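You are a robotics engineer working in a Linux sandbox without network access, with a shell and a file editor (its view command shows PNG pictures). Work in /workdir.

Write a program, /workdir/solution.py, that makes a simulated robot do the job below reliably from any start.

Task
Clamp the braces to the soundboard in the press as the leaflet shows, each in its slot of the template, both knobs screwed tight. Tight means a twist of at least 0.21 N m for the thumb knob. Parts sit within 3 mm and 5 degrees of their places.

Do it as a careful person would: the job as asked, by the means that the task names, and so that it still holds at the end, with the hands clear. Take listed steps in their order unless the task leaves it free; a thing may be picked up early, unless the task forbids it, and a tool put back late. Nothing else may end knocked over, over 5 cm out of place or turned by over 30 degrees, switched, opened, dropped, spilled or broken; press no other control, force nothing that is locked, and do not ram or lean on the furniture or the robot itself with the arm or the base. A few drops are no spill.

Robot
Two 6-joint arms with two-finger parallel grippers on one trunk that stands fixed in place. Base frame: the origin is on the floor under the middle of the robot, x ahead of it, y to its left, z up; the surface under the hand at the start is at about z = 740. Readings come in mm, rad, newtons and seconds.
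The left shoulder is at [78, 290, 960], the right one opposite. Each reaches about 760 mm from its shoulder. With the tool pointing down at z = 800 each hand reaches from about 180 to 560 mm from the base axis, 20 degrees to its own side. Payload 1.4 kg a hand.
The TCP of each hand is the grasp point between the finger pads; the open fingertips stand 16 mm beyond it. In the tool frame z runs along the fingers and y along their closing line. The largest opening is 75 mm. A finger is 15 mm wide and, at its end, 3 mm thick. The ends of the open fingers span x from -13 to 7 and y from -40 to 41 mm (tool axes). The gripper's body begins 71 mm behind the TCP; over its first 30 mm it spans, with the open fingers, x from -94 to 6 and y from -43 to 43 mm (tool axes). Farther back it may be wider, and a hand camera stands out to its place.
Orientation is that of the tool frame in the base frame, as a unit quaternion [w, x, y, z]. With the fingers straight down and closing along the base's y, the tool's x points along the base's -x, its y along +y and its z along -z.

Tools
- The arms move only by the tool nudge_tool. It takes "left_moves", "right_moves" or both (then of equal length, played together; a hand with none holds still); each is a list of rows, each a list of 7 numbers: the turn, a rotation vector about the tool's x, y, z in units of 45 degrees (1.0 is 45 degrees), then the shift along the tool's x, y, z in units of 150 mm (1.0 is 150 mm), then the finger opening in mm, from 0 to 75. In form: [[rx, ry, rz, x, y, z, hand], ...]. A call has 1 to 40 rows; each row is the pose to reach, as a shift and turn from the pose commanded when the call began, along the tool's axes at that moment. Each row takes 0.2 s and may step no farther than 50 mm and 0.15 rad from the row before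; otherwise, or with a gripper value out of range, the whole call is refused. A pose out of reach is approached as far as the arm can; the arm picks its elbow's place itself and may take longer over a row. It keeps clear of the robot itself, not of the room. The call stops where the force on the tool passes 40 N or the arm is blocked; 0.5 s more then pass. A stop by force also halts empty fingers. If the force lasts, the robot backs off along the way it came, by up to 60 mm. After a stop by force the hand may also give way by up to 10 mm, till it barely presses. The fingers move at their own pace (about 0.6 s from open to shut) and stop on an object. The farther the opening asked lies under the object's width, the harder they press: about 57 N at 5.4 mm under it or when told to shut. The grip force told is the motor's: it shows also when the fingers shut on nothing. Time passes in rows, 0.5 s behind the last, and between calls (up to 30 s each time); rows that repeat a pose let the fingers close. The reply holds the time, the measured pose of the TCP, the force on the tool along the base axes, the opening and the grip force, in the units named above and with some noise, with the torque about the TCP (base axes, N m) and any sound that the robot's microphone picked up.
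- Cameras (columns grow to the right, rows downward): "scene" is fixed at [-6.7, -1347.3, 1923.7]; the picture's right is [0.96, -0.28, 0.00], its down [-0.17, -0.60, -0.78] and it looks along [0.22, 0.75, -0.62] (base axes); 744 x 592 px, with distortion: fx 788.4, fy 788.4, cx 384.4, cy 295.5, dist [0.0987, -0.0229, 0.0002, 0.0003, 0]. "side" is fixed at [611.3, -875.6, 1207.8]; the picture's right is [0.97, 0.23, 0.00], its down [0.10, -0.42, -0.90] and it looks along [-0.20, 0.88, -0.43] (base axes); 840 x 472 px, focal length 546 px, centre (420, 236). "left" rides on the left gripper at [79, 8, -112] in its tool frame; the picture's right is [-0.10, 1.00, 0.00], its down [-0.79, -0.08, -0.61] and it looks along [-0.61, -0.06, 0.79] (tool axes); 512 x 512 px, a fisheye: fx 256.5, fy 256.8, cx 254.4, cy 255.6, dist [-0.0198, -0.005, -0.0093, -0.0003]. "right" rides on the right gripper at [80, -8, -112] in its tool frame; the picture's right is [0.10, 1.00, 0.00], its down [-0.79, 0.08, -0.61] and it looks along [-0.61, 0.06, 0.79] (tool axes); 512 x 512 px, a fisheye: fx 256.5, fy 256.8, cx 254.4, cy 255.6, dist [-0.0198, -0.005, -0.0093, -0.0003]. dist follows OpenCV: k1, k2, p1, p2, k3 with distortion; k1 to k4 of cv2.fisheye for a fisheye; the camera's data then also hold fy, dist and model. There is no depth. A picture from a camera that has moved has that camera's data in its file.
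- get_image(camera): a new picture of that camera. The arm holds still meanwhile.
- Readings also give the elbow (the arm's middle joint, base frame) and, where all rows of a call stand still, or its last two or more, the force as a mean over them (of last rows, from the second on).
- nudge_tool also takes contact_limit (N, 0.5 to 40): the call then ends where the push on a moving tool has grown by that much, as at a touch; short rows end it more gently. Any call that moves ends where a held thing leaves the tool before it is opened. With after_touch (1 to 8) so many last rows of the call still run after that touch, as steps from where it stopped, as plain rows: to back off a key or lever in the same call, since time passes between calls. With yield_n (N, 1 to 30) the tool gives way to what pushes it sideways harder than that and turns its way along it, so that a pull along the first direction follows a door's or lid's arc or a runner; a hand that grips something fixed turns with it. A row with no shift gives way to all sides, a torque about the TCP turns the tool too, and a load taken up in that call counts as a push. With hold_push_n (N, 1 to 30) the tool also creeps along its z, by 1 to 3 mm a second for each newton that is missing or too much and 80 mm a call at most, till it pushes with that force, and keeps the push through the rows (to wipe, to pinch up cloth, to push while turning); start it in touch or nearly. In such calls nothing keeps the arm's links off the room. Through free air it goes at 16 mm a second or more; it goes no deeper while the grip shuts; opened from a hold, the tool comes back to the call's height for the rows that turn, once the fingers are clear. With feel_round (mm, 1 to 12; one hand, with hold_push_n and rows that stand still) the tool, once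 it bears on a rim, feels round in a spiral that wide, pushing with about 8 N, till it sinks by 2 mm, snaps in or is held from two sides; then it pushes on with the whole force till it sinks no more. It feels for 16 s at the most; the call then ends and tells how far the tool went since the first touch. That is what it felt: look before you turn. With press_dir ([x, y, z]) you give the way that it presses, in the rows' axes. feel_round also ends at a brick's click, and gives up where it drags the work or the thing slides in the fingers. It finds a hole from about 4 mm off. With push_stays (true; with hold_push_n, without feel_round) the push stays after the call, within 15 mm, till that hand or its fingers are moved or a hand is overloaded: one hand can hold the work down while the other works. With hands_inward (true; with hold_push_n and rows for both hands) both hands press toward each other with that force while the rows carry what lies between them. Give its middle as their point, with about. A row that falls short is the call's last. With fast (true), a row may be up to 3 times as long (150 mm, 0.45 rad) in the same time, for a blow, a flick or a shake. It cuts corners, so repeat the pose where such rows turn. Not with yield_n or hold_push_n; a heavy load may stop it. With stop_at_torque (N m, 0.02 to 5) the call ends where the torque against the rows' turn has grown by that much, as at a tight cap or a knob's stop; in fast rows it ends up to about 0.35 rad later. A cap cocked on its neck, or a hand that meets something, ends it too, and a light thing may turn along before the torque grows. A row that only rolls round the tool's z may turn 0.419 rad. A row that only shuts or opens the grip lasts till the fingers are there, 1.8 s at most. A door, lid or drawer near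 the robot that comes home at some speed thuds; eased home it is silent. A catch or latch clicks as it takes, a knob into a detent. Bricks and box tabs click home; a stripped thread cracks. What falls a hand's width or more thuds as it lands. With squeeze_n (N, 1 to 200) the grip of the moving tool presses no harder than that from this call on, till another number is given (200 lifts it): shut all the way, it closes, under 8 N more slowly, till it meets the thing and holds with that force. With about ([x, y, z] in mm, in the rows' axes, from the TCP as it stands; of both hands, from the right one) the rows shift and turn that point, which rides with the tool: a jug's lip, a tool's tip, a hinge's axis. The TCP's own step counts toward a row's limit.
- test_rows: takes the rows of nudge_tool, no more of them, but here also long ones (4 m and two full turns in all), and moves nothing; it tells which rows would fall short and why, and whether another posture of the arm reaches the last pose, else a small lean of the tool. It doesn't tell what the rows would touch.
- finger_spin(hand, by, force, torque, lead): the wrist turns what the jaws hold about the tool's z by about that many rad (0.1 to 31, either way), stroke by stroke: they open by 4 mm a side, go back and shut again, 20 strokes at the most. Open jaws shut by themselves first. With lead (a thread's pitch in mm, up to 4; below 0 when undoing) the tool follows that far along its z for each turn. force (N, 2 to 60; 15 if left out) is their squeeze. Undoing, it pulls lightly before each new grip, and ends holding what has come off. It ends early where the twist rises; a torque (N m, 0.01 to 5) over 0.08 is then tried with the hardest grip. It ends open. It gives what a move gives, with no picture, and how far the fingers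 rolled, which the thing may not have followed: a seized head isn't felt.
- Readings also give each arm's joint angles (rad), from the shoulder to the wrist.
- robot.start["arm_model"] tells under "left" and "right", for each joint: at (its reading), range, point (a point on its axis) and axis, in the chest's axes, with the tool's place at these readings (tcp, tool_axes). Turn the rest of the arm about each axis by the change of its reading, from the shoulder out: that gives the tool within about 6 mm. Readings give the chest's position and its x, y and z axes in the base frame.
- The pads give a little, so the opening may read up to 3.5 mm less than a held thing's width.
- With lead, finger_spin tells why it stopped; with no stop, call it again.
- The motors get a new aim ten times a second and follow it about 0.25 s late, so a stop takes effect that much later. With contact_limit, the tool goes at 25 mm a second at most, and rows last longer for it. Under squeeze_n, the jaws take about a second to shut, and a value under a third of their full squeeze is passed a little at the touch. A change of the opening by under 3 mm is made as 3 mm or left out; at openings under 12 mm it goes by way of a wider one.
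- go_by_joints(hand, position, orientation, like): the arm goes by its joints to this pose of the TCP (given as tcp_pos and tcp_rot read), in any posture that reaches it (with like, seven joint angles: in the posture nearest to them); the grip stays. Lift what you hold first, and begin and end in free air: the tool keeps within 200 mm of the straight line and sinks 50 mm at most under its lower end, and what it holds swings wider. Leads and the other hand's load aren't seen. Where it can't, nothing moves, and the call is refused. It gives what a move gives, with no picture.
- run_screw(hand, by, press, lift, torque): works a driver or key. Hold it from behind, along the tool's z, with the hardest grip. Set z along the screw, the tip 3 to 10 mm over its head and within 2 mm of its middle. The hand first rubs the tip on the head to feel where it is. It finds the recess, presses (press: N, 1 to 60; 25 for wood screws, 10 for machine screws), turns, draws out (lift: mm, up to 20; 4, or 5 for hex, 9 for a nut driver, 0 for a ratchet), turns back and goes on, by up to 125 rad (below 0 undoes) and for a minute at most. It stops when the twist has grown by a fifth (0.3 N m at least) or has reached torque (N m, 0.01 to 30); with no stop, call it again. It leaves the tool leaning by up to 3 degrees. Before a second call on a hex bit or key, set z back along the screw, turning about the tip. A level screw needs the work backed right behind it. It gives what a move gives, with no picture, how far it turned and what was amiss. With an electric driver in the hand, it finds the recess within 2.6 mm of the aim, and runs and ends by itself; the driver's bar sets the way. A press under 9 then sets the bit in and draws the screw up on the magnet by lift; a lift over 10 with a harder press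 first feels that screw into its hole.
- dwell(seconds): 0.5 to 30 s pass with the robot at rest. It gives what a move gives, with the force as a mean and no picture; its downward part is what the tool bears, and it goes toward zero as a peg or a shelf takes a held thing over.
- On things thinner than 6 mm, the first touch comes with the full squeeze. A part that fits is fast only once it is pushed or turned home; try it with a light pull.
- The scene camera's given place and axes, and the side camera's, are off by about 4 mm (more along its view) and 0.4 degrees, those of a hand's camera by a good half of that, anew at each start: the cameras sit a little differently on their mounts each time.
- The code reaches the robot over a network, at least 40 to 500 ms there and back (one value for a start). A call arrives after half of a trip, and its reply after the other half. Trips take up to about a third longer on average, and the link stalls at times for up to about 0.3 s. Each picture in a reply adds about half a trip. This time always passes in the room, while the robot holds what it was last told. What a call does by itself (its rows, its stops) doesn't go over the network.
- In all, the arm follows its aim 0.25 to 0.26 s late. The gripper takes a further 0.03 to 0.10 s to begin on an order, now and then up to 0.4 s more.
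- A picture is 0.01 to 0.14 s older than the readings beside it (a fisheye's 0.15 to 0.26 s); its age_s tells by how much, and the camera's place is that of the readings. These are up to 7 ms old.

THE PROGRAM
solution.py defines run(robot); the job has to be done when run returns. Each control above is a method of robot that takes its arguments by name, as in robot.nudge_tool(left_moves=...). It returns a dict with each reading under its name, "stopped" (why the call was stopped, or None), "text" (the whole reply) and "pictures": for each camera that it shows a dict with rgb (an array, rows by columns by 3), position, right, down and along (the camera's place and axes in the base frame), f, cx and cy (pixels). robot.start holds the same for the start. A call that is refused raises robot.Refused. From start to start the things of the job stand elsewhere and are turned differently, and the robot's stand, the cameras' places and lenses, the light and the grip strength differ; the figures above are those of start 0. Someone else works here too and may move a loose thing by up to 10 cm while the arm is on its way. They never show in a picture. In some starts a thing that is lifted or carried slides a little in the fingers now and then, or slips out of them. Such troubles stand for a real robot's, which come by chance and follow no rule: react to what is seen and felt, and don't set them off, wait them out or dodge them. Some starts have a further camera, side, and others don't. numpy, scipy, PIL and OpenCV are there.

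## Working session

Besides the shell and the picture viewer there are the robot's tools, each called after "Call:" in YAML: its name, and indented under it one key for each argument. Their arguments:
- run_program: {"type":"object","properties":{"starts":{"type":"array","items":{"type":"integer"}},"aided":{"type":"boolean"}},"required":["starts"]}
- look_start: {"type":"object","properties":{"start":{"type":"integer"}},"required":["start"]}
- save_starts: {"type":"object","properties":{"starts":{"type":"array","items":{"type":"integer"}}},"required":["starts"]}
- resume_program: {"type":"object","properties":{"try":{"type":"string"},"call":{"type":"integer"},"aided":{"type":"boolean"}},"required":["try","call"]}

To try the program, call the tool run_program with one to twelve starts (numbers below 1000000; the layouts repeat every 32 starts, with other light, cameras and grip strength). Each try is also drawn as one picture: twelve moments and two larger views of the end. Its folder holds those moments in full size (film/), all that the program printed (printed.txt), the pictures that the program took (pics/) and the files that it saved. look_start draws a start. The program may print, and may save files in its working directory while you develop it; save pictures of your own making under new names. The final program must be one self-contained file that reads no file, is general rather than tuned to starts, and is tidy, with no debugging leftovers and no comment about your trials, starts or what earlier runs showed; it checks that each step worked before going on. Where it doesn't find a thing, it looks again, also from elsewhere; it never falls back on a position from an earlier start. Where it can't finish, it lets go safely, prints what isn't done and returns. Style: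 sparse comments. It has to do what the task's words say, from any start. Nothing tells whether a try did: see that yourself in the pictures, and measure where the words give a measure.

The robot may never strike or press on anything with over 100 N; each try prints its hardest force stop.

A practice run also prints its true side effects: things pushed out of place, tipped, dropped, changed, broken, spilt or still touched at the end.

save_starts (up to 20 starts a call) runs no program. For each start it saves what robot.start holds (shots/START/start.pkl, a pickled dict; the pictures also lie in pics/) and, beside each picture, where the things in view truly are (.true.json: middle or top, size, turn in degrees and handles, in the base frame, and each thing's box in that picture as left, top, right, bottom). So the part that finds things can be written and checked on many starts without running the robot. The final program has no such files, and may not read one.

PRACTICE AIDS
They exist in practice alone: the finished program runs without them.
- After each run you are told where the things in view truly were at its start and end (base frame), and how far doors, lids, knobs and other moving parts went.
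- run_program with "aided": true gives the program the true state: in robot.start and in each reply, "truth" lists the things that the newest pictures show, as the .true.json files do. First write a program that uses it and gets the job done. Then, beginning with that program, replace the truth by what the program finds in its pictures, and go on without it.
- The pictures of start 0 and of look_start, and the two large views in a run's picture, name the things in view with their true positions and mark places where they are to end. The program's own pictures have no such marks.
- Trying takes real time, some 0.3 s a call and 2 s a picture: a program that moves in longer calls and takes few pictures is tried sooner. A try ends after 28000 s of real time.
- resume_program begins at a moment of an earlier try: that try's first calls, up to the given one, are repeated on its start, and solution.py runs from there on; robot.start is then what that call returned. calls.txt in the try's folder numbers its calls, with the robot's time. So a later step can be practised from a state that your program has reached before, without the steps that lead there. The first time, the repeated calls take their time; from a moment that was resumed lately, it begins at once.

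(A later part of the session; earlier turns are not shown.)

```bash
cd /workdir; cat src/f_bench.py; cat dev/hook.py dev/x7.py dev/x17.py
```

```text
# The bench

class Thing:
    def __init__(self, shape, X, trust=1.0):
        self.shape, self.X, self.origin, self.trust = shape, X, X, trust

    def top(self):
        return self.X[2, 3] + self.shape.top

    def boxes(self):
        B = self.shape.boxes
        centres = apply(self.X, np.c_[B[:, :2], B[:, 4]])
        return np.c_[centres[:, :2], np.full(len(B), yaw_of(self.X)), B[:, 2:4], centres[:, 2]]


MAP_X, MAP_Y = np.arange(200, 900, 4.0), np.arange(-700, 700, 4.0)
PLINTH = np.array([[0, 0, 0, 183, 438, 890], [60, 300, 0, 75, 75, 1050], [60, -300, 0, 75, 75, 1050]])


def clearance(points, boxes, floor=TABLE):
    """The least distance of points from the floor and from upright boxes (x, y, yaw, half length, half width, top)."""
    d = points[:, None, :2] - boxes[:, :2]
    c, s = np.cos(boxes[:, 2]), np.sin(boxes[:, 2])
    outside = np.stack([np.abs(d[..., 0] * c + d[..., 1] * s) - boxes[:, 3], np.abs(d[..., 1] * c - d[..., 0] * s) - boxes[:, 4], points[:, 2:] - boxes[:, 5]])
    gap = np.linalg.norm(np.maximum(outside, 0), axis=0) + np.minimum(outside.max(0), 0)
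    return min(gap.min(initial=1e3), points[:, 2].min() - floor)


def hand_points(opening):
    return np.vstack(finger_lumps(opening) + BODY + [CAMERA])


def bearing(hand, point):
    return np.arctan2(point[1] - SHOULDER[hand][1], point[0] - SHOULDER[hand][0])


class Bench:
    """What is known of the table, and how the arms get about and look at it."""

    def __init__(self, robot):
        self.arms = {hand: Arm(robot, hand) for hand in SIDE}
        self.things, self.stack, self.views, self.rests, self.press, self.busy = [], [], [], {}, None, None
        self.models = [arm.model for arm in self.arms.values()]
        self.mat = np.zeros((len(MAP_Y), len(MAP_X)), bool)

    def boxes(self, but=()):
        return np.vstack([PLINTH] + [t.boxes() for t in self.things if t not in but])

    def leaflet(self):
        """Boxes round the upper and the lower half of the leaflet, which leans back behind the press."""
        x, y = self.press.X[:2, 3] if self.press else (485, 0)
        free = MAP_Y[self.mat[:, np.abs(MAP_X - x - 215).argmin()]] - y
        right, left = free[free < -90].max(initial=-305), free[free > 90].min(initial=305)
        return np.array([[x + ahead, y + (left + right) / 2, 0, 110, (left - right) / 2 + 35, TABLE + top] for ahead, top in ((290, 265), (225, 130))])

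    def find_holder(self):
        """Notes the holder, a broad patch on the mat."""
        broad = cv2.morphologyEx(np.uint8(~self.mat), cv2.MORPH_OPEN, np.ones((13, 13), np.uint8))
        for (x, y), (w, h), angle in map(cv2.minAreaRect, cv2.findContours(broad, cv2.RETR_LIST, cv2.CHAIN_APPROX_SIMPLE)[0]):
            if 60 < max(w, h) < 85 and min(w, h) < 28 and x > 25:
                self.things.append(Thing(HOLDER, flat(MAP_X[0] + 4 * x, MAP_Y[0] + 4 * y, TABLE, (angle + 90 * (h > w)) * DEG)))

    def forget(self, *things):
        self.things = [t for t in self.things if t not in things]

    def arm(self, hand):
        """The arm that is to work now; the other one makes room."""
        if self.busy not in (None, hand):
            self.park(self.arms[self.busy])
        self.busy = hand
        return self.arms[hand]

    def nearer(self, point):
        return self.arm('left' if point[1] > 0 else 'right')

    def park(self, arm):
        side = SIDE[arm.hand]
        self.travel(arm, arm.model.solve(pose(pointing(side * 45 * DEG), (270, side * 510, 940))))

    def travel(self, arm, q):
        """Goes to joint angles by a way that is high enough."""
        points, boxes, floor = hand_points(arm.opening), self.boxes(), TABLE + (35 if self.press else 80)
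        if arm.held:
            points = np.vstack([points, apply(arm.held.X, arm.held.shape.points)])
        if arm.held and arm.held.shape is CAUL:
            boxes = np.vstack([boxes, self.leaflet()])

        def above(q, lift):
            return arm.model.solve(shift(z=lift) @ arm.model.tool(q)) if lift else q

        def room(q):
            return clearance(apply(arm.model.tool(q), points), boxes, floor)

        ends = [next((above(end, lift) for lift in range(0, 160, 10) if room(above(end, lift)) > 22), end) for end in (arm.q, q)]
        for lift in range(0, 290 if arm.held else 150, 20):
            a, b = above(ends[0], lift), above(ends[1], lift)
            if min(room(between) for between in np.linspace(a, b, 3 + int(np.abs(a - b).max() / .08))) > 18:
                break
        path, last = [], arm.q
        for q in (ends[0], a, b, ends[1], q):
            if np.abs(q - last).max() > 1e-4:
                way = np.sign(q - last) * (np.abs(q - last) > .5 * DEG)
                path.append(arm.led(q, way))
                last = q
        arm.send(path + path[-1:] * 2 + [arm.led(last)])

    def view(self, arm, point, far, tilt, turn=0.0, lean=0.0):
        """Takes a picture of a point from that far off; angles in degrees from the arm's own direction."""
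        shunned = np.vstack([PLINTH, self.leaflet()[0]])

        def flaw(T):
            q, spare = joints(arm.hand, T)
            return max(0, 10 - spare) + max(0, q[3] - Q_MAX[3]) / DEG + max(0, 25 - clearance(apply(T, hand_points(75)), shunned))

        turns = [pointing(bearing(arm.hand, point), angle * DEG, lean * DEG) @ rz(-turn * DEG) for angle in [*np.arange(tilt, 50, 5), -10, -20]]
        poses = [pose(R, point - R @ (MOUNT[arm.hand][:3, 3] + far * np.array([-.17, 0, .985]))) for R in turns]
        arm.opening = 75.0
        self.travel(arm, arm.model.solve(min(poses, key=flaw)))
        return arm.look()

    def glance(self, point, far=290.0, turn=0.0):
        return self.view(self.nearer(point), np.r_[point[:2], TABLE + 8], far, 0, turn)

    def learn(self, pic, fit, z=None):
        self.views.append((pic.hand, pic.q, fit, z))
        self.press.X = calibrate({hand: arm.model for hand, arm in self.arms.items()}, self.views, self.press.X)
        self.arms[pic.hand].place_camera(pic)
        fit.X = pic.T @ fit.C

    def find(self, arm, shape, z, cue, places):
        for place in places:
            pic = self.view(arm, np.array([*place, z]), 350, 10)
            fit = search(pic, shape, z, cue)
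            if fit:
                return pic, fit
        raise Trouble(f'the {shape.name} is not to be seen')

    def find_press(self):
        """Finds the press, and calibrates both arms on views of it."""
        for arm in self.arms.values():
            arm.anchor()
            self.park(arm)
        for hand, side in SIDE.items():
            arm = self.arm(hand)
            places = [(x, y * side) for y in (30, 200, -130) for x in (520, 400, 620)]
            pic, fit = self.find(arm, PRESS, TABLE + 24, wooden, ([self.press.X[:2, 3]] if self.press else []) + places)
            if not self.press:
                self.press = Thing(PRESS, levelled(fit.X, TABLE + 24))
                self.things.append(self.press)
            self.learn(pic, fit)
            for far, tilt, turn, lean, y in ((270, 5, -65, 0, 0), (240, 25, -25, 18, -30), (250, 0, 0, 0, 80), (240, 30, 30, -18, 0), (270, 5, 65, 0, 30)):
                pic = self.view(arm, self.press.X[:3, 3] + [0, y * side, 0], far, tilt, turn, lean)
                fit = fit_at(pic, PRESS.edges, self.press.X, on_table(1, .3))
                if fit.share > .7 and fit.good > 150:
                    self.learn(pic, fit)

    def uncovered(self, pic, things, grow=2):
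        arm = self.arms[pic.hand]
        for thing in things:
            C = inv(arm.model.eye()) @ thing.X if thing is arm.held else inv(pic.T) @ thing.X
            pic = pic.without(pic.shadow(thing.shape.lumps, C, grow))
        return pic

    def loose(self, name=None):
        return [t for t in self.things if t.shape in SMALL and t not in self.stack and name in (None, t.shape.name)]

    def scan(self, pic):
        """Notes the free mat and the small parts in a picture; gives those that it shows best so far."""
        masks = stuff(pic)
        self.mat |= pic.without(1 - masks['mat']).ortho(shift(z=TABLE), MAP_X, MAP_Y)[1]
        pic = self.uncovered(pic, [t for t in self.things if t not in self.loose()], 3)
        found = []
        for fit in find_small(pic, masks):
            thing = Thing(fit.shape, fit.X, fit.merit - np.linalg.norm(fit.C[:3, 3]) / 2500)
            rivals = [t for t in self.loose() if apart(t.X, thing.X) < 22]
            if all(t.trust < thing.trust for t in rivals):
                self.forget(*rivals)
                self.things.append(thing)
                found.append(thing)
        return found

    def resting(self, pic, patch):
        """Level pose, length and width of a patch, followed down the line of sight till it rests on something."""
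        boxes = self.boxes(self.loose())
        for z in np.arange(TABLE + 44, TABLE - 1, -1):
            X, length, width = moments(pic, cv2.findNonZero(patch), z + 6)
            if sum(clearance(apply(X, [(x * length, 0, -6)]), boxes) < .5 for x in np.linspace(-.45, .45, 7)) > 1:
                break
        return levelled(X, z), length, width

    def spots(self, thing):
        """Poses where a thing could be put down: a plate on its rest or crosswise on the press, a small part on the free mat."""
        shape, spots = thing.shape, []
        rim = lifted(resample(shape.outline, 15)[0], 0)
        if shape in self.rests:
            spots = [self.rests[shape].X @ flat(x, 0, REST.top, yaw * DEG) for x in (0, -30, -55) for yaw in (0, 20, -20)]
            spots = [X for X in spots if clearance(apply(X, rim), self.press.boxes()) > 6]
        if shape is TEMPLATE:
            spots += [self.press.X @ flat(0, 25, BOARD.top, yaw * DEG) for yaw in (-50, -70, -90)]
        if shape in SMALL:
            room, boxes = cv2.distanceTransform(self.mat.astype(np.uint8), cv2.DIST_L2, 5) * 4, self.boxes([thing])
            for x, y, yaw in itertools.product(MAP_X[15:110:8], MAP_Y[25:-25:8], np.arange(0, 60 if shape is KNOB else 360, 20) * DEG):
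                P = apply(flat(x, y, TABLE + 5, yaw), rim)
                if room[tuple(((P[:, 1::-1] - (MAP_Y[0], MAP_X[0])) // 4).astype(int).T)].min() > 21 and clearance(P, boxes, 0) > 21:
                    spots.append(flat(x, y, TABLE, yaw))
        return spots


import pickle, time, os, copy, traceback
np.set_printoptions(precision=2, suppress=True, linewidth=170)
REC = {'pics': [], 'calls': [], 'notes': []}
_look, _note = Arm.look, Arm.note
NOW = {'t': 0.0, 'call': 0, 'reply': None}


def say(*a):
    with open('log.txt', 'a') as f:
        print(f"[{NOW['t']:.0f}s c{NOW['call']} p{len(REC['pics']) - 1}]", *a, file=f)


def look_(self):
    pic = _look(self)
    REC['pics'].append(dict(hand=self.hand, q=pic.q, T=pic.T, cov=pic.cov, width=self.width, mount=self.model.mount, eye=self.model.eye(),
                            gains=self.gains, f=pic.f, c=pic.c, k=pic.k, t=NOW['t'], call=NOW['call'], fits=[], truth=NOW.get('truth')))
    pic.rec = REC['pics'][-1]
    return pic


def note_(self, reply):
    _note(self, reply)
    NOW['t'], NOW['reply'] = reply['t'], reply
    REC['calls'].append((self.hand, reply['t'], self.q.copy(), getattr(self, 'aim', self.q).copy(), self.width, reply[self.hand + '_force'], reply[self.hand + '_ft_torque'], NOW['call'], self.model.tool(self.q)))
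    for line in reply.get('text', '').split('\n'):
        if 'sound' in line or 'heard' in line:
            say(line)


Arm.look, Arm.note = look_, note_
_fit = Fit.__init__


def fit_(self, pic, E, guess, cov):
    _fit(self, pic, E, guess, cov)
    if hasattr(pic, 'rec'):
        pic.rec['fits'].append(dict(E=len(E.P), top=round(float(E.P[:, 2].max()), 1), guess=guess, cov=cov, C=self.C, good=self.good, share=self.share))


Fit.__init__ = fit_


class Counted:
    def __init__(self, robot):
        self.robot, self.start, self.Refused = robot, robot.start, robot.Refused

    def __getattr__(self, name):
        f = getattr(self.robot, name)

        def call(**kw):
            r = f(**kw)
            NOW['call'] += 1
            if 'truth' in r:
                NOW['truth'] = r['truth']
            return r
        return call


def dump():
    pickle.dump(REC, open('rec.pkl', 'wb'))


def freeze(o, memo):
    if isinstance(o, Shape):
        return ('@shape', o.name, o.top)
    if isinstance(o, Counted):
        return ('@robot',)
    if isinstance(o, Picture):
        return ('@pic', cv2.imencode('.jpg', np.clip(o.img * .8, 0, 255).astype(np.uint8), [1, 95])[1], {k: v for k, v in o.__dict__.items() if k not in ('img', 'rec')})
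    if isinstance(o, (list, tuple)):
        return type(o)(freeze(v, memo) for v in o)
    if isinstance(o, dict):
        return {freeze(k, memo): freeze(v, memo) for k, v in o.items()}
    if type(o).__name__ in globals() and hasattr(o, '__dict__'):
        if id(o) in memo:
            return ('@ref', id(o))
        memo.add(id(o))
        return ('@obj', id(o), type(o).__name__, freeze(o.__dict__, memo))
    return o


def thaw(o, memo, robot):
    if isinstance(o, tuple) and o and isinstance(o[0], str) and o[0][:1] == '@':
        if o[0] == '@shape':
            return next(s for s in [v for v in globals().values() if isinstance(v, Shape)] + [*UPRIGHT.values(), *LYING.values()] if (s.name, s.top) == o[1:])
        if o[0] == '@pic':
            pic = object.__new__(Picture)
            pic.__dict__.update(o[2], img=cv2.imdecode(o[1], 1).astype(np.float32) / .8)
            return pic
        if o[0] == '@robot':
            return robot
        if o[0] == '@ref':
            return memo[o[1]]
        memo[o[1]] = new = object.__new__(globals()[o[2]])
        new.__dict__.update(thaw(o[3], memo, robot))
        if 'mat' in new.__dict__:
            new.mat = np.pad(new.mat, ((0, 0), (0, len(MAP_X) - new.mat.shape[1])), mode='edge')
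        return new
    if isinstance(o, (list, tuple)):
        return type(o)(thaw(v, memo, robot) for v in o)
    if isinstance(o, dict):
        return {thaw(k, memo, robot): thaw(v, memo, robot) for k, v in o.items()}
    return o


def checkpoint(b, name):
    pickle.dump((NOW['call'], freeze(b, set())), open(f'ck_{name}.pkl', 'wb'))



def restored(robot, cls):
    robot = Counted(robot)
    if 'STATE' not in globals():
        return cls(robot), True
    import base64, zlib
    NOW['call'], state = pickle.loads(zlib.decompress(base64.b64decode(STATE)))
    b = thaw(state, {}, robot)
    b.__class__ = cls
    for arm in b.arms.values():
        arm.__dict__.setdefault('gains', 1.0)
    return b, False


_send = Arm.send
REC['sends'] = []


def send_(self, aims, pace=1.0, **options):
    before, aim = self.q.copy(), self.aim.copy()
    try:
        return _send(self, aims, pace, **options)
    finally:
        r = NOW['reply']
        REC['sends'].append(dict(hand=self.hand, q0=before, aim0=aim, aims=np.clip(aims, Q_MIN, Q_MAX), q=self.q.copy(), pace=pace, call=NOW['call'], t=NOW['t'],
                                 held=self.held.shape.name if self.held else None, F=r[self.hand + '_force'], M=r[self.hand + '_ft_torque'], opt=options))


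Arm.send = send_


def traced(cls, name, after):
    f = getattr(cls, name)

    def g(self, *a, **k):
        c = NOW['call']
        r = f(self, *a, **k)
        after(self, r, NOW['call'] - c, *a, **k)
        return r
    setattr(cls, name, g)


def _heights(self, r, n, arm, level, keys):
    say('   keys', r.ravel(), 'shares', [round(f['share'], 2) for f in REC['pics'][-1]['fits']])


traced(Hands, 'offsets', _heights)
traced(Arm, 'mend', lambda self, r, n, measure, within, tries: within < .6 and say('   mend', n, measure()[0]))
traced(Hands, 'take', lambda self, r, n, arm, thing, grasp, *a: say('took', f'@{arm.tool()[0, 3]:.0f},{arm.tool()[1, 3]:.0f} lean {np.linalg.norm(rvec(grasp.A[:3, :3] @ grasp.G[:3, :3].T)) / DEG:.0f}', thing.shape.name, arm.hand, 'tilt', grasp.tilt, apply(grasp.G, [2, 0, 14]), 'span', round(grasp.span, 1), 'width', round(arm.width, 1), 'calls', n))

traced(Bench, 'scan', lambda self, r, n, pic: say('scan', pic.T[:2, 3].round(), [f"{t.shape.name[:4]}{t.shape.top}@{t.X[0, 3]:.0f},{t.X[1, 3]:.0f} {t.trust:.2f}" for t in r]))

_rub = Hands.rub


def rub_(self, arm, seat, offsets, enough):
    out, r = [str((inv(seat) @ arm.tool() @ arm.held.X)[:3, 3].round(1)) + ':'] * bool(len(offsets)), False
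    for o in offsets:
        r = _rub(self, arm, seat, [o], enough)
        out.append(str((inv(seat) @ arm.tool() @ arm.held.X)[:3, 3].round(1)))
        if r:
            break
    out and say('   rub', r, *out)
    return r


Hands.rub = rub_


def truth_of(name):
    return [(np.round(t['centre']).astype(int).tolist(), round(t['yaw']), round(t['tilt'])) for t in NOW.get('truth') or [] if name in t['name'] and 'rest' not in t['name']]


traced(Hands, 'proud', lambda self, r, n, arm, thing, *a: say('proud', thing.shape.name, round(r, 1), [round(f['share'], 2) for f in REC['pics'][-1]['fits']], [t for t in truth_of(thing.shape.name) if t[0][2] > 758]))
traced(Hands, 'turn_knob', lambda self, r, n, arm, seat, grasp, start, end, step, idle: say('   stroke', arm.hand, grasp.tilt, round(start / DEG), round(end / DEG), f'most {r:.2f} idle {np.median(idle):.2f} calls {n}'))
traced(Job, "find_again", lambda self, r, n, thing, trial: say('again', thing.shape.name, untwist(thing.X), truth_of(thing.shape.name)))


def print(*a, **k):
    import builtins
    if k or a[0] != 'Trouble:':
        builtins.print(*a, **k)
    if not k:
        say('##', *a)
        if a[0] == 'Trouble:' and not isinstance(a[1], Trouble):
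            say('## Error', traceback.format_exc()[-700:])


def run(robot):
    b, fresh = restored(robot, Job)
    for key, value in dict(scanned=set(), work=None, idle={}, done=0).items():
        b.__dict__.setdefault(key, value)
    for t in b.things:
        t.__dict__.setdefault('origin', t.X)
    b.done = globals().get('FIRST', b.done)
    steps = list(b.steps())[:globals().get('LAST', 99)]
    steps = [(n, (lambda *a: None) if k in globals().get('SKIP', ()) else f, a) for k, (n, f, a) in enumerate(steps)]
    t0 = time.time()
    try:
        while b.done < len(steps) and b.attempt(*steps[b.done][1:]):
            b.done += 1
            say('done', steps[b.done - 1][0], f'real {time.time() - t0:.0f}')
            checkpoint(b, str(b.done))
        b.attempt(b.withdraw)
        print('left:', [s[0] for s in steps[b.done:]][:1], f'real {time.time() - t0:.0f}')
    except Exception:
        say(traceback.format_exc()[-900:])
        print('crash')
    finally:
        dump()


_sound = Hands.sound


def sound_(self, arm, base, beside):
    before = arm.held.X[:3, 3].copy()
    _sound(self, arm, base, beside)
    say('   sound', arm.held.X[:3, 3] - before)


Hands.sound = sound_
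traced(Job, 'stand_up', lambda self, r, n, thing: say('stood', r.shape.top, truth_of(thing.shape.name)))
traced(Hands, 'put', lambda self, r, n, arm, X: say('put', untwist(X)))
_foot = foot_side


def foot_side(pic, fit, shape):
    r = _foot(pic, fit, shape)
    say('   foot', r, 'eye', inv(fit.C)[:3, 3], [round(f['share'], 2) for f in pic.rec['fits']], round(yaw_of(fit.X) / DEG), [t for t in truth_of(shape.name) if t[2] > 45])
    return r
traced(Hands, 'track_press', lambda self, r, n, arm: say('press', self.press.X[:2, 3], round(yaw_of(self.press.X) / DEG, 1), [round(f['share'], 2) for f in REC['pics'][-1]['fits']], truth_of('orange')))
traced(Hands, 'draw_press', lambda self, r, n, d: say('drew', d, n))

traced(Bench, 'resting', lambda self, r, n, pic, patch: r[1] > 18 and r[2] > 5 and say('   patch', r[0][:3, 3].round(), round(yaw_of(r[0]) / DEG), round(r[1]), round(r[2]), 'far', round(np.linalg.norm(pic.T[:3, 3] - r[0][:3, 3]))))
traced(Hands, 'seize', lambda self, r, n, arm, thing, grasp: grasp.play > 3 and say('   SEIZE', r, round(arm.width, 1), 'tip', apply(arm.tool(), (2, 0, 14)).round(), 'low', grasp.low, 'tilt', grasp.tilt, 'open', grasp.opening, truth_of(thing.shape.name)))


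def knob_truth():
    return [t for t in NOW.get('truth') or [] if 'knob' in t['name']]


def toss(self, rng, thing, pitch):
    spots = [X for X in self.spots(thing) if apart(X, shift(*SHOULDER['left'])) < 560 and X[1, 3] > 100]
    X = spots[rng.integers(len(spots))]
    move = best_move(self.models[:1], KNOB.grasps, thing.X, [thing.X], self.boxes([thing]), 20, 1.0)
    arm = self.arm('left')
    self.take(arm, thing, move.grasp)
    T = pose(pointing(bearing('left', X[:3, 3]) + rng.uniform(-.5, .5), (move.grasp.tilt + pitch) * DEG), X[:3, 3] + UP * rng.uniform(55, 110))
    self.travel(arm, arm.model.solve(T))
    arm.held = None
    arm.grip(60)
    say('TOSS pitch', pitch, T[:3, 3])
    return X


def tosses(self):
    rng = np.random.default_rng(int(abs(self.arms['left'].q[0]) * 1e7))
    for k in range(7):
        knobs = [t for t in self.loose('knob') if best_move(self.models[:1], KNOB.grasps, t.X, [t.X], self.boxes([t]), 20, 1.0)]
        if not knobs:
            break
        thing = self.inspect(knobs[0])
        X = toss(self, rng, thing, [0, 0, 20, 35, 50, 60, 70][k])
        self.glance(X[:3, 3], 330)
        seen = knob_truth()
        if not seen:
            say('LOST')
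            continue
        t = min(seen, key=lambda t: np.linalg.norm(t['centre'] - X[:3, 3]))
        say('LANDED', np.round(t['centre'], 1), round(t['yaw']), round(t['tilt']), 'moved', round(np.linalg.norm(t['centre'][:2] - X[:2, 3])))
        if t['tilt'] < 10:
            self.scan(self.glance(np.array(t['centre'])))
        else:
            for far, turn in ((290, 0), (200, 0), (200, 40), (200, -40)):
                self.glance(np.array(t['centre']) + [*rng.uniform(-1, 1, 2) * (far - 190) * .7, 0], far, turn)
                say('SAMPLE', far, turn)
            self.things.append(Thing(REST, flat(*t['centre'][:2], TABLE)))


def steps17(self):
    yield 'finding the press', self.find_press, ()
    yield 'finding the plates', self.survey, ()
    yield 'finding the small parts', self.look_over, ()
    yield 'tosses', tosses, (self,)


def attempt17(self, step, args=()):
    for trial in range(3):
        try:
            if trial:
                self.free_hand()
            step(*args)
            return True
        except Exception as trouble:
            print('Trouble:', trouble)
    return False


Job.steps, Job.attempt = steps17, attempt17
```

```bash
cd /workdir; cat src/h_hands.py
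```

```text
# Taking and putting

class Hands(Bench):
    """Takes things up and puts them down. A held thing's X is its pose in the tool's frame."""

    def on_press(self, X):
        return X[2, 3] > TABLE + 15 and (np.abs((inv(self.press.X) @ X)[:2, 3]) < (170, 100)).all()

    def exposed(self, shape, X):
        """The edges of a shape at X that a slot of the template does not hide."""
        if shape.name in SIZES and self.on_press(X):
            return shape.edges[apply(inv(self.press.X) @ X, shape.edges.P)[:, 2] > BOARD.top + TEMPLATE.top + 1].coloured(ANY)
        return shape.edges

    def sight(self, arm, thing):
        small, edges = thing.shape in SMALL, self.exposed(thing.shape, thing.X)
        pic = self.uncovered(arm.look(), [t for t in self.things if t is not thing and t.top() > thing.top() - 1])
        fit = fit_at(pic, edges, thing.X, on_table(1.5, 1, .3 if small else .6))
        if small and fit.share < .85:
            nearby = itertools.product((0, 10, -10), (0, 6, -6), (0, 9, -9))
            others = [fit_at(pic, edges, thing.X @ flat(x, y, 0, yaw * DEG), on_table(1.5, 2)) for x, y, yaw in nearby]
            fit = max([fit] + [f for f in others if f.share > max(.7, fit.share + .1)], key=lambda f: f.share)
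        if fit.share < .45 or fit.good < 20:
            raise Trouble(f'the {thing.shape.name} is not where it was')
        thing.X = fit.X
        return pic, fit

    def seize(self, arm, thing, grasp):
        """Comes down on a thing and shuts the fingers; tells whether they hold it."""
        goal, tip = thing.X @ grasp.A, shift(z=12)
        over = thing.X @ shift(z=thing.shape.top - grasp.low + 4) @ grasp.A
        arm.opening = grasp.opening
        arm.follow(arm.line(over), .4)
        arm.settle(over, 1.0, (.4, .4, .5, 1, 1, .3))
        arm.follow(arm.line(goal), .25)
        arm.settle(goal, 1.1, tries=3)
        for extra in (0, 1, 2.5, 4) * (arm.stretched() or grasp.sink > 0):  # far out, only the shoulder sets the height well
            high = (arm.tool() @ tip - goal @ tip)[2, 3] + grasp.sink
            if high > 2:
                arm.follow([arm.dipped(arm.q, high + extra)], .2, False)
        miss = untwist(inv(arm.tool() @ tip) @ goal @ tip)
        arm.grip(0, squeeze_n=thing.shape.squeeze)
        if not -4.5 < arm.width - grasp.span < grasp.play:
            arm.grip(grasp.opening)
            return False
        self.forget(thing)
        arm.held, thing.grasp, thing.felt = thing, grasp, False
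        thing.X = tip @ twist(miss * [0, 1, 0, 1, 0, 1]) @ inv(grasp.G @ tip)
        return True

    def take(self, arm, thing, grasp, lift=55):
        small = thing.shape in SMALL
        arm.opening = min(75.0, grasp.opening + 25 * small)
        self.travel(arm, arm.model.solve(thing.X @ shift(z=30 + small * max(10, grasp.tilt)) @ grasp.A))
        self.sight(arm, thing)
        if not self.seize(arm, thing, grasp):
            raise Trouble(f'the fingers missed the {thing.shape.name}')
        if lift:
            arm.rise(lift, .3)
        self.feel(arm, arm.look(), spread(np.array([.3, .3, .5]), .9) if small else spread(2, 1.5))

    def feel(self, arm, pic, doubt):
        """Finds how the held thing sits in the fingers, where it may have slid down; doubt is about the fingertips, in the tool's axes."""
        thing, eye, small = arm.held, arm.model.eye(), arm.held.shape in SMALL
        if not arm.holds():
            raise Trouble(f'the {thing.shape.name} slipped out of the fingers')
        if thing.shape is CAUL:  # its handle lies flat between the pads
            doubt = doubt * np.array([.1, 1, .1, 1, .1, 1]) ** 2
        edges, doubt = thing.shape.edges.coloured(ANY), carried(doubt, inv(thing.X) @ shift(z=12))
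        if small:  # too little of it shows to tell its distance
            ray = np.r_[0, 0, 0, unit((inv(thing.X) @ eye)[:3, 3])]
            across = np.eye(6) - .9 * np.outer(ray, ray)
            doubt = across @ doubt @ across
        down = -arm.tool()[2, :3] * [1, 0, 1]

        def slid(drop, swing=0):
            return Fit(pic, edges, inv(eye) @ pose(ry(swing * DEG), down * drop + 12 * UP) @ shift(z=-12) @ thing.X, doubt)

        fits = [slid(drop) for drop in (0, 2, 4, 6)]
        if not small and max(f.share for f in fits) < .8:
            fits += [slid(drop, swing) for swing in (5, -5, 10, -10, 15, -15) for drop in (0, 4)]
            fits += [Fit(pic, edges, max(fits, key=lambda f: f.share).C @ shift(x), doubt) for x in (-3.5, 3.5)]
        if not small and max(f.share for f in fits) < .6:
            wide = carried(spread(5, 3), inv(thing.X) @ shift(z=12))
            fits += [Fit(pic, edges, Fit(pic, thing.shape.edges, f.C, wide).C, doubt) for f in fits[:16:2]]
        best = max(fits, key=lambda f: f.share)
        if not small and best.share < .45:
            raise Trouble(f'the {thing.shape.name} is not seen in the fingers')
        if best.share > (max(.72, fits[0].share + .3) if small else fits[0].share + .06):
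            thing.X = eye @ best.C
        elif not (small and thing.felt):
            thing.X = eye @ fits[0].C
        thing.felt = True

    def put(self, arm, X):
        goal = X @ inv(arm.held.X)
        self.travel(arm, arm.model.solve(shift(z=14) @ goal))
        arm.settle(shift(z=7) @ goal, 1.2)
        arm.follow(arm.line(shift(z=-1) @ goal), .2, False)
        self.let_go(arm, X, 10)

    def let_go(self, arm, X, slack):
        arm.relax()
        thing, arm.held = arm.held, None
        thing.X = X
        self.things.append(thing)
        arm.grip(max(arm.width + 4, min(thing.grasp.opening, thing.grasp.span + slack)))
        arm.rise(40)

    def misfit(self, arm, entry, keys, hover):
        """How far two key points of the held thing would miss their entry when dipped by the shoulder, with the derivative."""
        P, J, turn = arm.motion(apply(arm.held.X, keys))
        error = apply(entry, keys) - P
        arc = J[:, :2, 1] / J[:, 2:, 1]
        along, across = entry[:2, 0], entry[:2, 1]
        roll = rvec(entry[:3, :3] @ (arm.tool() @ arm.held.X)[:3, :3].T) @ entry[:3, 0]
        table = np.concatenate([(error + UP * hover)[..., None], J], 2)
        side = np.concatenate([error[:, :2, None], J[:, :2]], 2) - arc[..., None] * np.concatenate([error[:, 2:, None], J[:, 2:]], 2)
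        rows = np.vstack([along @ side.mean(0), across @ side, .2 * table[:, 2].mean(0), .15 * (table[0, 2] - table[1, 2]), .12 / DEG * np.r_[roll, entry[:3, 0] @ turn]])
        rows[3:, 0] -= np.clip(rows[3:, 0], -.2, .2)
        return rows[:, 0], rows[:, 1:]

    def base_in(self, pic, base, cover=(), doubt=.5):
        """The pose of the press or of the template, as this picture has it; the uppermost plate on it helps."""
        parts = []
        for layer in [base] + [t for t in self.stack if t.shape in LANDMARKS and t is not base][-1:]:
            edges = LANDMARKS[layer.shape].moved(shift(z=layer.X[2, 3] - base.X[2, 3]))
            clear = self.uncovered(pic, [t for t in self.stack if t.top() > layer.top() + 1])
            parts.append(edges[locate(clear, edges, inv(pic.T) @ base.X)[0]])
        pic, edges = self.uncovered(pic, cover), sum(parts[1:], parts[0])
        if cover and len(locate(pic, edges, inv(pic.T) @ base.X)[0]) < 12:  # hidden by what the hand holds
            return base.X
        fit = fit_at(pic, edges, base.X, on_table(doubt, .4 * doubt))
        if fit.share < .75:
            wide = max((fit_at(pic, edges, base.X, spread(move / 4, move)) for move in (2, 4, 8)), key=lambda f: f.share)
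            fit = wide if wide.share > fit.share + .08 else fit
        if fit.share < .4:
            raise Trouble(f'the {base.shape.name} is not where it was')
        return fit.X

    def move_press(self, X):
        move = X @ inv(self.press.X)
        for thing in [self.press, *self.stack]:
            thing.X = move @ thing.X

    def track_press(self, arm):
        """Finds the press anew, with all that is on it, in case it has slid."""
        pic = self.view(arm, self.press.X[:3, 3], 330, 10)
        self.move_press(levelled(self.base_in(pic, self.press, doubt=9), self.press.X[2, 3]))

    def draw_press(self, distance):
        """Draws one end of the press towards the robot by its stud."""
        arm = self.nearer(self.press.X[:3, 3])
        stud = max(HOLES, key=lambda hole: SIDE[arm.hand] * apply(self.press.X, hole)[1])
        grasps, strains = takeable([arm.model], pinches(stud[:2], 0, 8, 22, 14), self.press.X, self.boxes())
        if not grasps:
            raise Trouble('the press cannot be reached')
        grasp = grasps[np.argmin(strains.ravel() + [g.cost for g in grasps])]
        arm.opening = grasp.opening
        self.travel(arm, arm.model.solve(shift(z=35) @ self.press.X @ grasp.G))
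        start = self.base_in(arm.look(), self.press) @ grasp.G
        arm.follow(arm.line(start), .25)
        arm.settle(start, 1.5, tries=2)
        arm.grip(0, squeeze_n=30)
        for lag in (0, 10, 20, 30):
            if start[0, 3] - arm.tool()[0, 3] < distance - 4:
                arm.follow(arm.line(shift(-distance - lag) @ start), .2, False)
        arm.relax()
        arm.grip(grasp.opening)
        self.move_press(drawn(self.press.X, arm.hand, start[0, 3] - arm.tool()[0, 3]))
        arm.rise(35)
        self.track_press(arm)

    def over(self, arm, base, doubt=.7):
        """Looks at the held thing and the thing under it; gives the latter's pose."""
        small = arm.held.shape in SMALL
        pic = self.uncovered(arm.look(), [t for t in self.stack if small and t.shape in SMALL])
        self.feel(arm, pic, spread(.2, .4) if small else spread(doubt, doubt))
        return self.base_in(pic, base, [arm.held])

    def offsets(self, arm, seat, keys):
        """How far key points of the held thing are from where they would be on the seat, in its axes."""
        return apply(inv(seat) @ arm.tool() @ arm.held.X, keys) - keys

    def align(self, arm, base, mouth, keys):
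        """Hovers so that a dip takes the held thing's key points to mouth, in the base's frame; gives the base's pose."""
        for look in range(4):
            seen = self.over(arm, base)
            if look == 3 or np.linalg.norm(self.misfit(arm, seen @ mouth, keys, 4)[0]) < .75:
                return seen
            arm.mend(lambda: self.misfit(arm, seen @ mouth, keys, 4), .45, 7)

    def onto_studs(self, arm, place):
        """Dips the held plate onto the studs' tips; gives the press's pose once both holes are on."""
        def look():
            press = self.over(arm, self.press, 1.5)
            return press, self.offsets(arm, press @ mouth, HOLES)

        mouth, aim, width = levelled(place, STUD_TOP), np.zeros(2), arm.width
        nearer = {BOARD: min(1.1, (arm.held.grasp.tilt / 40) ** 2), TEMPLATE: .4, CAUL: 0}[arm.held.shape]  # a bright plate seems so much nearer
        self.travel(arm, arm.model.solve(self.press.X @ shift(z=9) @ mouth @ inv(arm.held.X)))
        for along, aside in np.add([(0, 0), (0, 0), (0, .8), (0, -.8), (0, 0), (2, 0), (-2, 0), (0, 1.5), (0, -1.5), (0, 0)], (0, nearer)):
            press = self.align(arm, self.press, mouth @ shift(*aim + (along, aside)), HOLES)
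            arm.follow([arm.dipped(arm.q, self.offsets(arm, press @ mouth, HOLES)[:, 2].mean() + 7)], .2, False)
            press, holes = look()
            if holes[:, 2].min() > -2.5:
                aim = np.clip(aim - .5 * np.clip(holes[:, :2].mean(0) - (along, aside), -2, 2), -2, 2)
                self.rub(arm, press @ mouth, [(4, aside, 0), (-4, aside, 0)], -3)
                press, holes = look()
            if holes[:, 2].min() < -2.5 and holes[:, 2].max() > -1.7:  # one hole is on: swing about it
                on = holes[:, 2].argmin()
                turns = np.array([1, -1, 1.6, -1.6]) * DEG * np.sign(holes[1 - on, 1] * HOLES[on, 0])
                self.rub(arm, press @ mouth, [(holes[on, 0], -HOLES[on, 0] * a, a) for a in turns], holes[:, 2].mean() - 4)
                press, holes = look()
            if holes[:, 2].max() < -1.7 and np.abs(holes[:, :2]).max() < 5:
                return press
            arm.follow([arm.dipped(arm.q, holes[:, 2].min() - 4.5)], .2, False)
            if arm.width < width - 1:
                break
        raise Trouble(f'the {arm.held.shape.name} does not go onto the studs')

    def slide_down(self, arm, place, press):
        """Lowers a plate along the studs, working it to and fro where their shanks begin, and lets it go."""
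        def way(*stops):
            return [arm.model.solve(press @ shift(*stop) @ inv(arm.held.X)) for stop in stops]

        turn, z = levelled(place, 0), place[2, 3] + arm.held.grasp.proud
        press = press @ turn
        arm.follow(arm.line(press @ shift(z=SHANK_TOP - 4.5) @ inv(arm.held.X), 8), .2, False)
        for angle in (0, 0, .5, -.5, 0, 1, -1, 0, 1.5, 0):
            press = self.over(arm, self.press, 1.5) @ turn
            holes = self.offsets(arm, press, HOLES)
            caught = holes[:, 2] > SHANK_TOP - 2.2
            if not caught.any():
                break
            swing = -6.5 * rz(angle)[:2, :2] @ unit(holes[caught, :2].mean(0) + 1e-3)
            arm.follow(way(*[(*(swing * s), SHANK_TOP - 2 - k / 3) for k, s in enumerate((0, .5, 1, 0, -.5, -1, 0, .5, 1, 0))]), .2, False)
        if z < SHANK_TOP - 8:
            arm.follow(arm.line(press @ shift(z=z) @ inv(arm.held.X), 8), .2, False)
        self.let_go(arm, self.press.X @ place, 9)

    def rub(self, arm, seat, offsets, enough):
        """Strokes the held thing to these offsets (x, y, yaw) from its seat, bearing down lightly, till it is low enough."""
        for x, y, yaw in offsets:
            now = inv(seat) @ arm.tool() @ arm.held.X
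            if now[2, 3] < enough:
                return True
            stops = np.linspace([*now[:3, 3] - 2 * UP, yaw_of(now) if yaw else 0], [x, y, now[2, 3] - 4, yaw], 5)
            arm.follow([arm.model.solve(seat @ flat(*stop) @ inv(arm.held.X)) for stop in stops], .2, False)
        return (inv(seat) @ arm.tool() @ arm.held.X)[2, 3] < enough

    def sound(self, arm, base, beside):
        """Sets the held brace down beside its slot; the touch tells where its foot is in the fingers."""
        thing = arm.held
        level = self.over(arm, base) @ beside
        arm.settle(shift(z=4) @ level @ inv(thing.X), 1.2, tries=3)
        arm.follow([arm.dipped(arm.q, self.offsets(arm, level, thing.shape.ends)[:, 2].mean() + 7)], .2, False)
        height = self.offsets(arm, self.over(arm, base) @ beside, thing.shape.ends)[:, 2].min()
        up, ray = arm.tool()[2, :3], unit(thing.X[:3, 3] - arm.model.eye()[:3, 3])
        way = ray * (ray @ up) + .5 * up
        thing.X = shift(*-height * way / (way @ up)) @ thing.X
        arm.follow([arm.dipped(arm.q, -5)], .2, False)

    def insert(self, arm, base, place, depth):
        """Works the held small part down by depth to its place in the base's frame."""
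        thing, knob, askew = arm.held, arm.held.shape is KNOB, False
        mouth, aside = shift(z=depth) @ place, unit(thing.grasp.G[:3, 1] * [1, 1, 0])
        ahead = np.cross(aside, UP)
        self.travel(arm, arm.model.solve(base.X @ shift(z=9) @ mouth @ inv(thing.X)))
        for k, trial in enumerate((0, 0, .9, -.9, 1.6, -1.6)):
            if not knob and k % 2 == 0:
                self.sound(arm, base, mouth @ shift(y=6 * np.sign(apply(inv(place), (0, 60, 0))[1])))
            seat = self.align(arm, base, mouth @ shift(*aside * trial), thing.shape.ends) @ place
            arm.follow([arm.dipped(arm.q, self.offsets(arm, seat, thing.shape.ends)[:, 2].mean() - depth + 5)], .2, False)
            if self.rub(arm, seat, np.outer([-5, 4, -8, 7], ahead) + aside * trial, 4.8):
                down = self.rub(arm, seat, [4 * (a * ahead + b * aside) for a, b in ((0, 1), (0, -1), (1, 0), (-1, 0), (1, 1), (-1, -1), (0, 0))], .6)
                x, y, z = self.offsets(arm, self.over(arm, base) @ place, thing.shape.ends).mean(0)
                if (z < 5 and np.hypot(x, y) < 3) if knob else z < 2.6:
                    return
                askew = z < 5 if knob else not down  # it does not sit in the fingers as it seems to
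            arm.follow(arm.line(seat @ shift(z=depth + 5) @ inv(thing.X)), .2, False)
            if knob and self.offsets(arm, seat, thing.shape.ends)[:, 2].mean() < 4:  # the thread holds it
                return
            if askew:
                break
        raise Trouble(f'the {thing.shape.name} does not go in')

    def oversee(self, arm, base, point, far, tilt, lean, cover):
        """A picture of a point on the press, with the camera's place taken from the base that it shows."""
        pic = self.view(arm, point, far, tilt, 0, lean)
        pic.T = base.X @ inv(self.base_in(pic, base, cover)) @ pic.T
        return pic

    def proud(self, arm, thing, base, place, levels=(0,)):
        """Looks how far a thing that has been let go stands above its place; either end may have stuck at one of the levels."""
        seat, half, small, brace = base.X @ place, thing.shape.ends[0, 0], thing.shape in SMALL, thing.shape.name in SIZES
        edges = self.exposed(thing.shape, seat).coloured(ANY)
        doubt = spread(np.array([1, .7 / half / DEG, .4]), np.array([.5, .5, .6 if brace else 1.2]))
        starts = [seat @ pose(ry((b - a) / 2 / half), (0, 0, (a + b) / 2)) for a, b in itertools.product(levels, repeat=2)]
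        for tilt, lean in ((20, 0), (30, 12), (15, -12)):
            pic = self.oversee(arm, base, seat[:3, 3] + 7 * UP, 215 if small else 280, tilt, lean, [thing])
            pic = self.uncovered(pic, [t for t in self.stack if brace and t.shape in SMALL])
            fits = [Fit(pic, edges, inv(pic.T) @ X, doubt) for X in starts]
            fit = max(fits, key=lambda f: f.good * f.share * (1.2 if f is fits[0] else 1))
            if fit.share > (.78 if brace else .55):
                thing.X = pic.T @ fit.C
                return apply(inv(seat) @ thing.X, thing.shape.ends)[:, 2].max()
        raise Trouble(f'the {thing.shape.name} is not at its place')

    def turn_knob(self, arm, seat, grasp, start, end, step, idle):
        """One stroke of the hand about a stud; gives the highest twist. idle collects the twists of a knob that runs freely."""
        def arc(a, b):
            return [arm.model.solve(flat(*seat, h) @ grasp.G) for h in np.linspace(a, b, 2 + int(abs(b - a) / (14.5 * DEG)))[1:]]

        heading, most = start, 0.0
        while heading > end + 1e-3 and most < TIGHT:
            goal = max(end, heading - (step if most < .1 else 4 * DEG))
            aims = arm.leading(arc(heading, goal))[0]
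            arm.send(aims[:1] + aims[1::2] + aims[-1:] * 3)
            heading, reading = goal, arm.twist_about(seat)
            most = max(most, reading - np.median(idle))
            if most < .1:
                idle.append(reading)
        arm.relax()
        arm.grip(grasp.opening)
        if most < TIGHT:
            aims = arm.leading(arc(heading, start))[0]
            arm.send(aims[:1] + aims[1::2] + aims[-1:])
        return most
```

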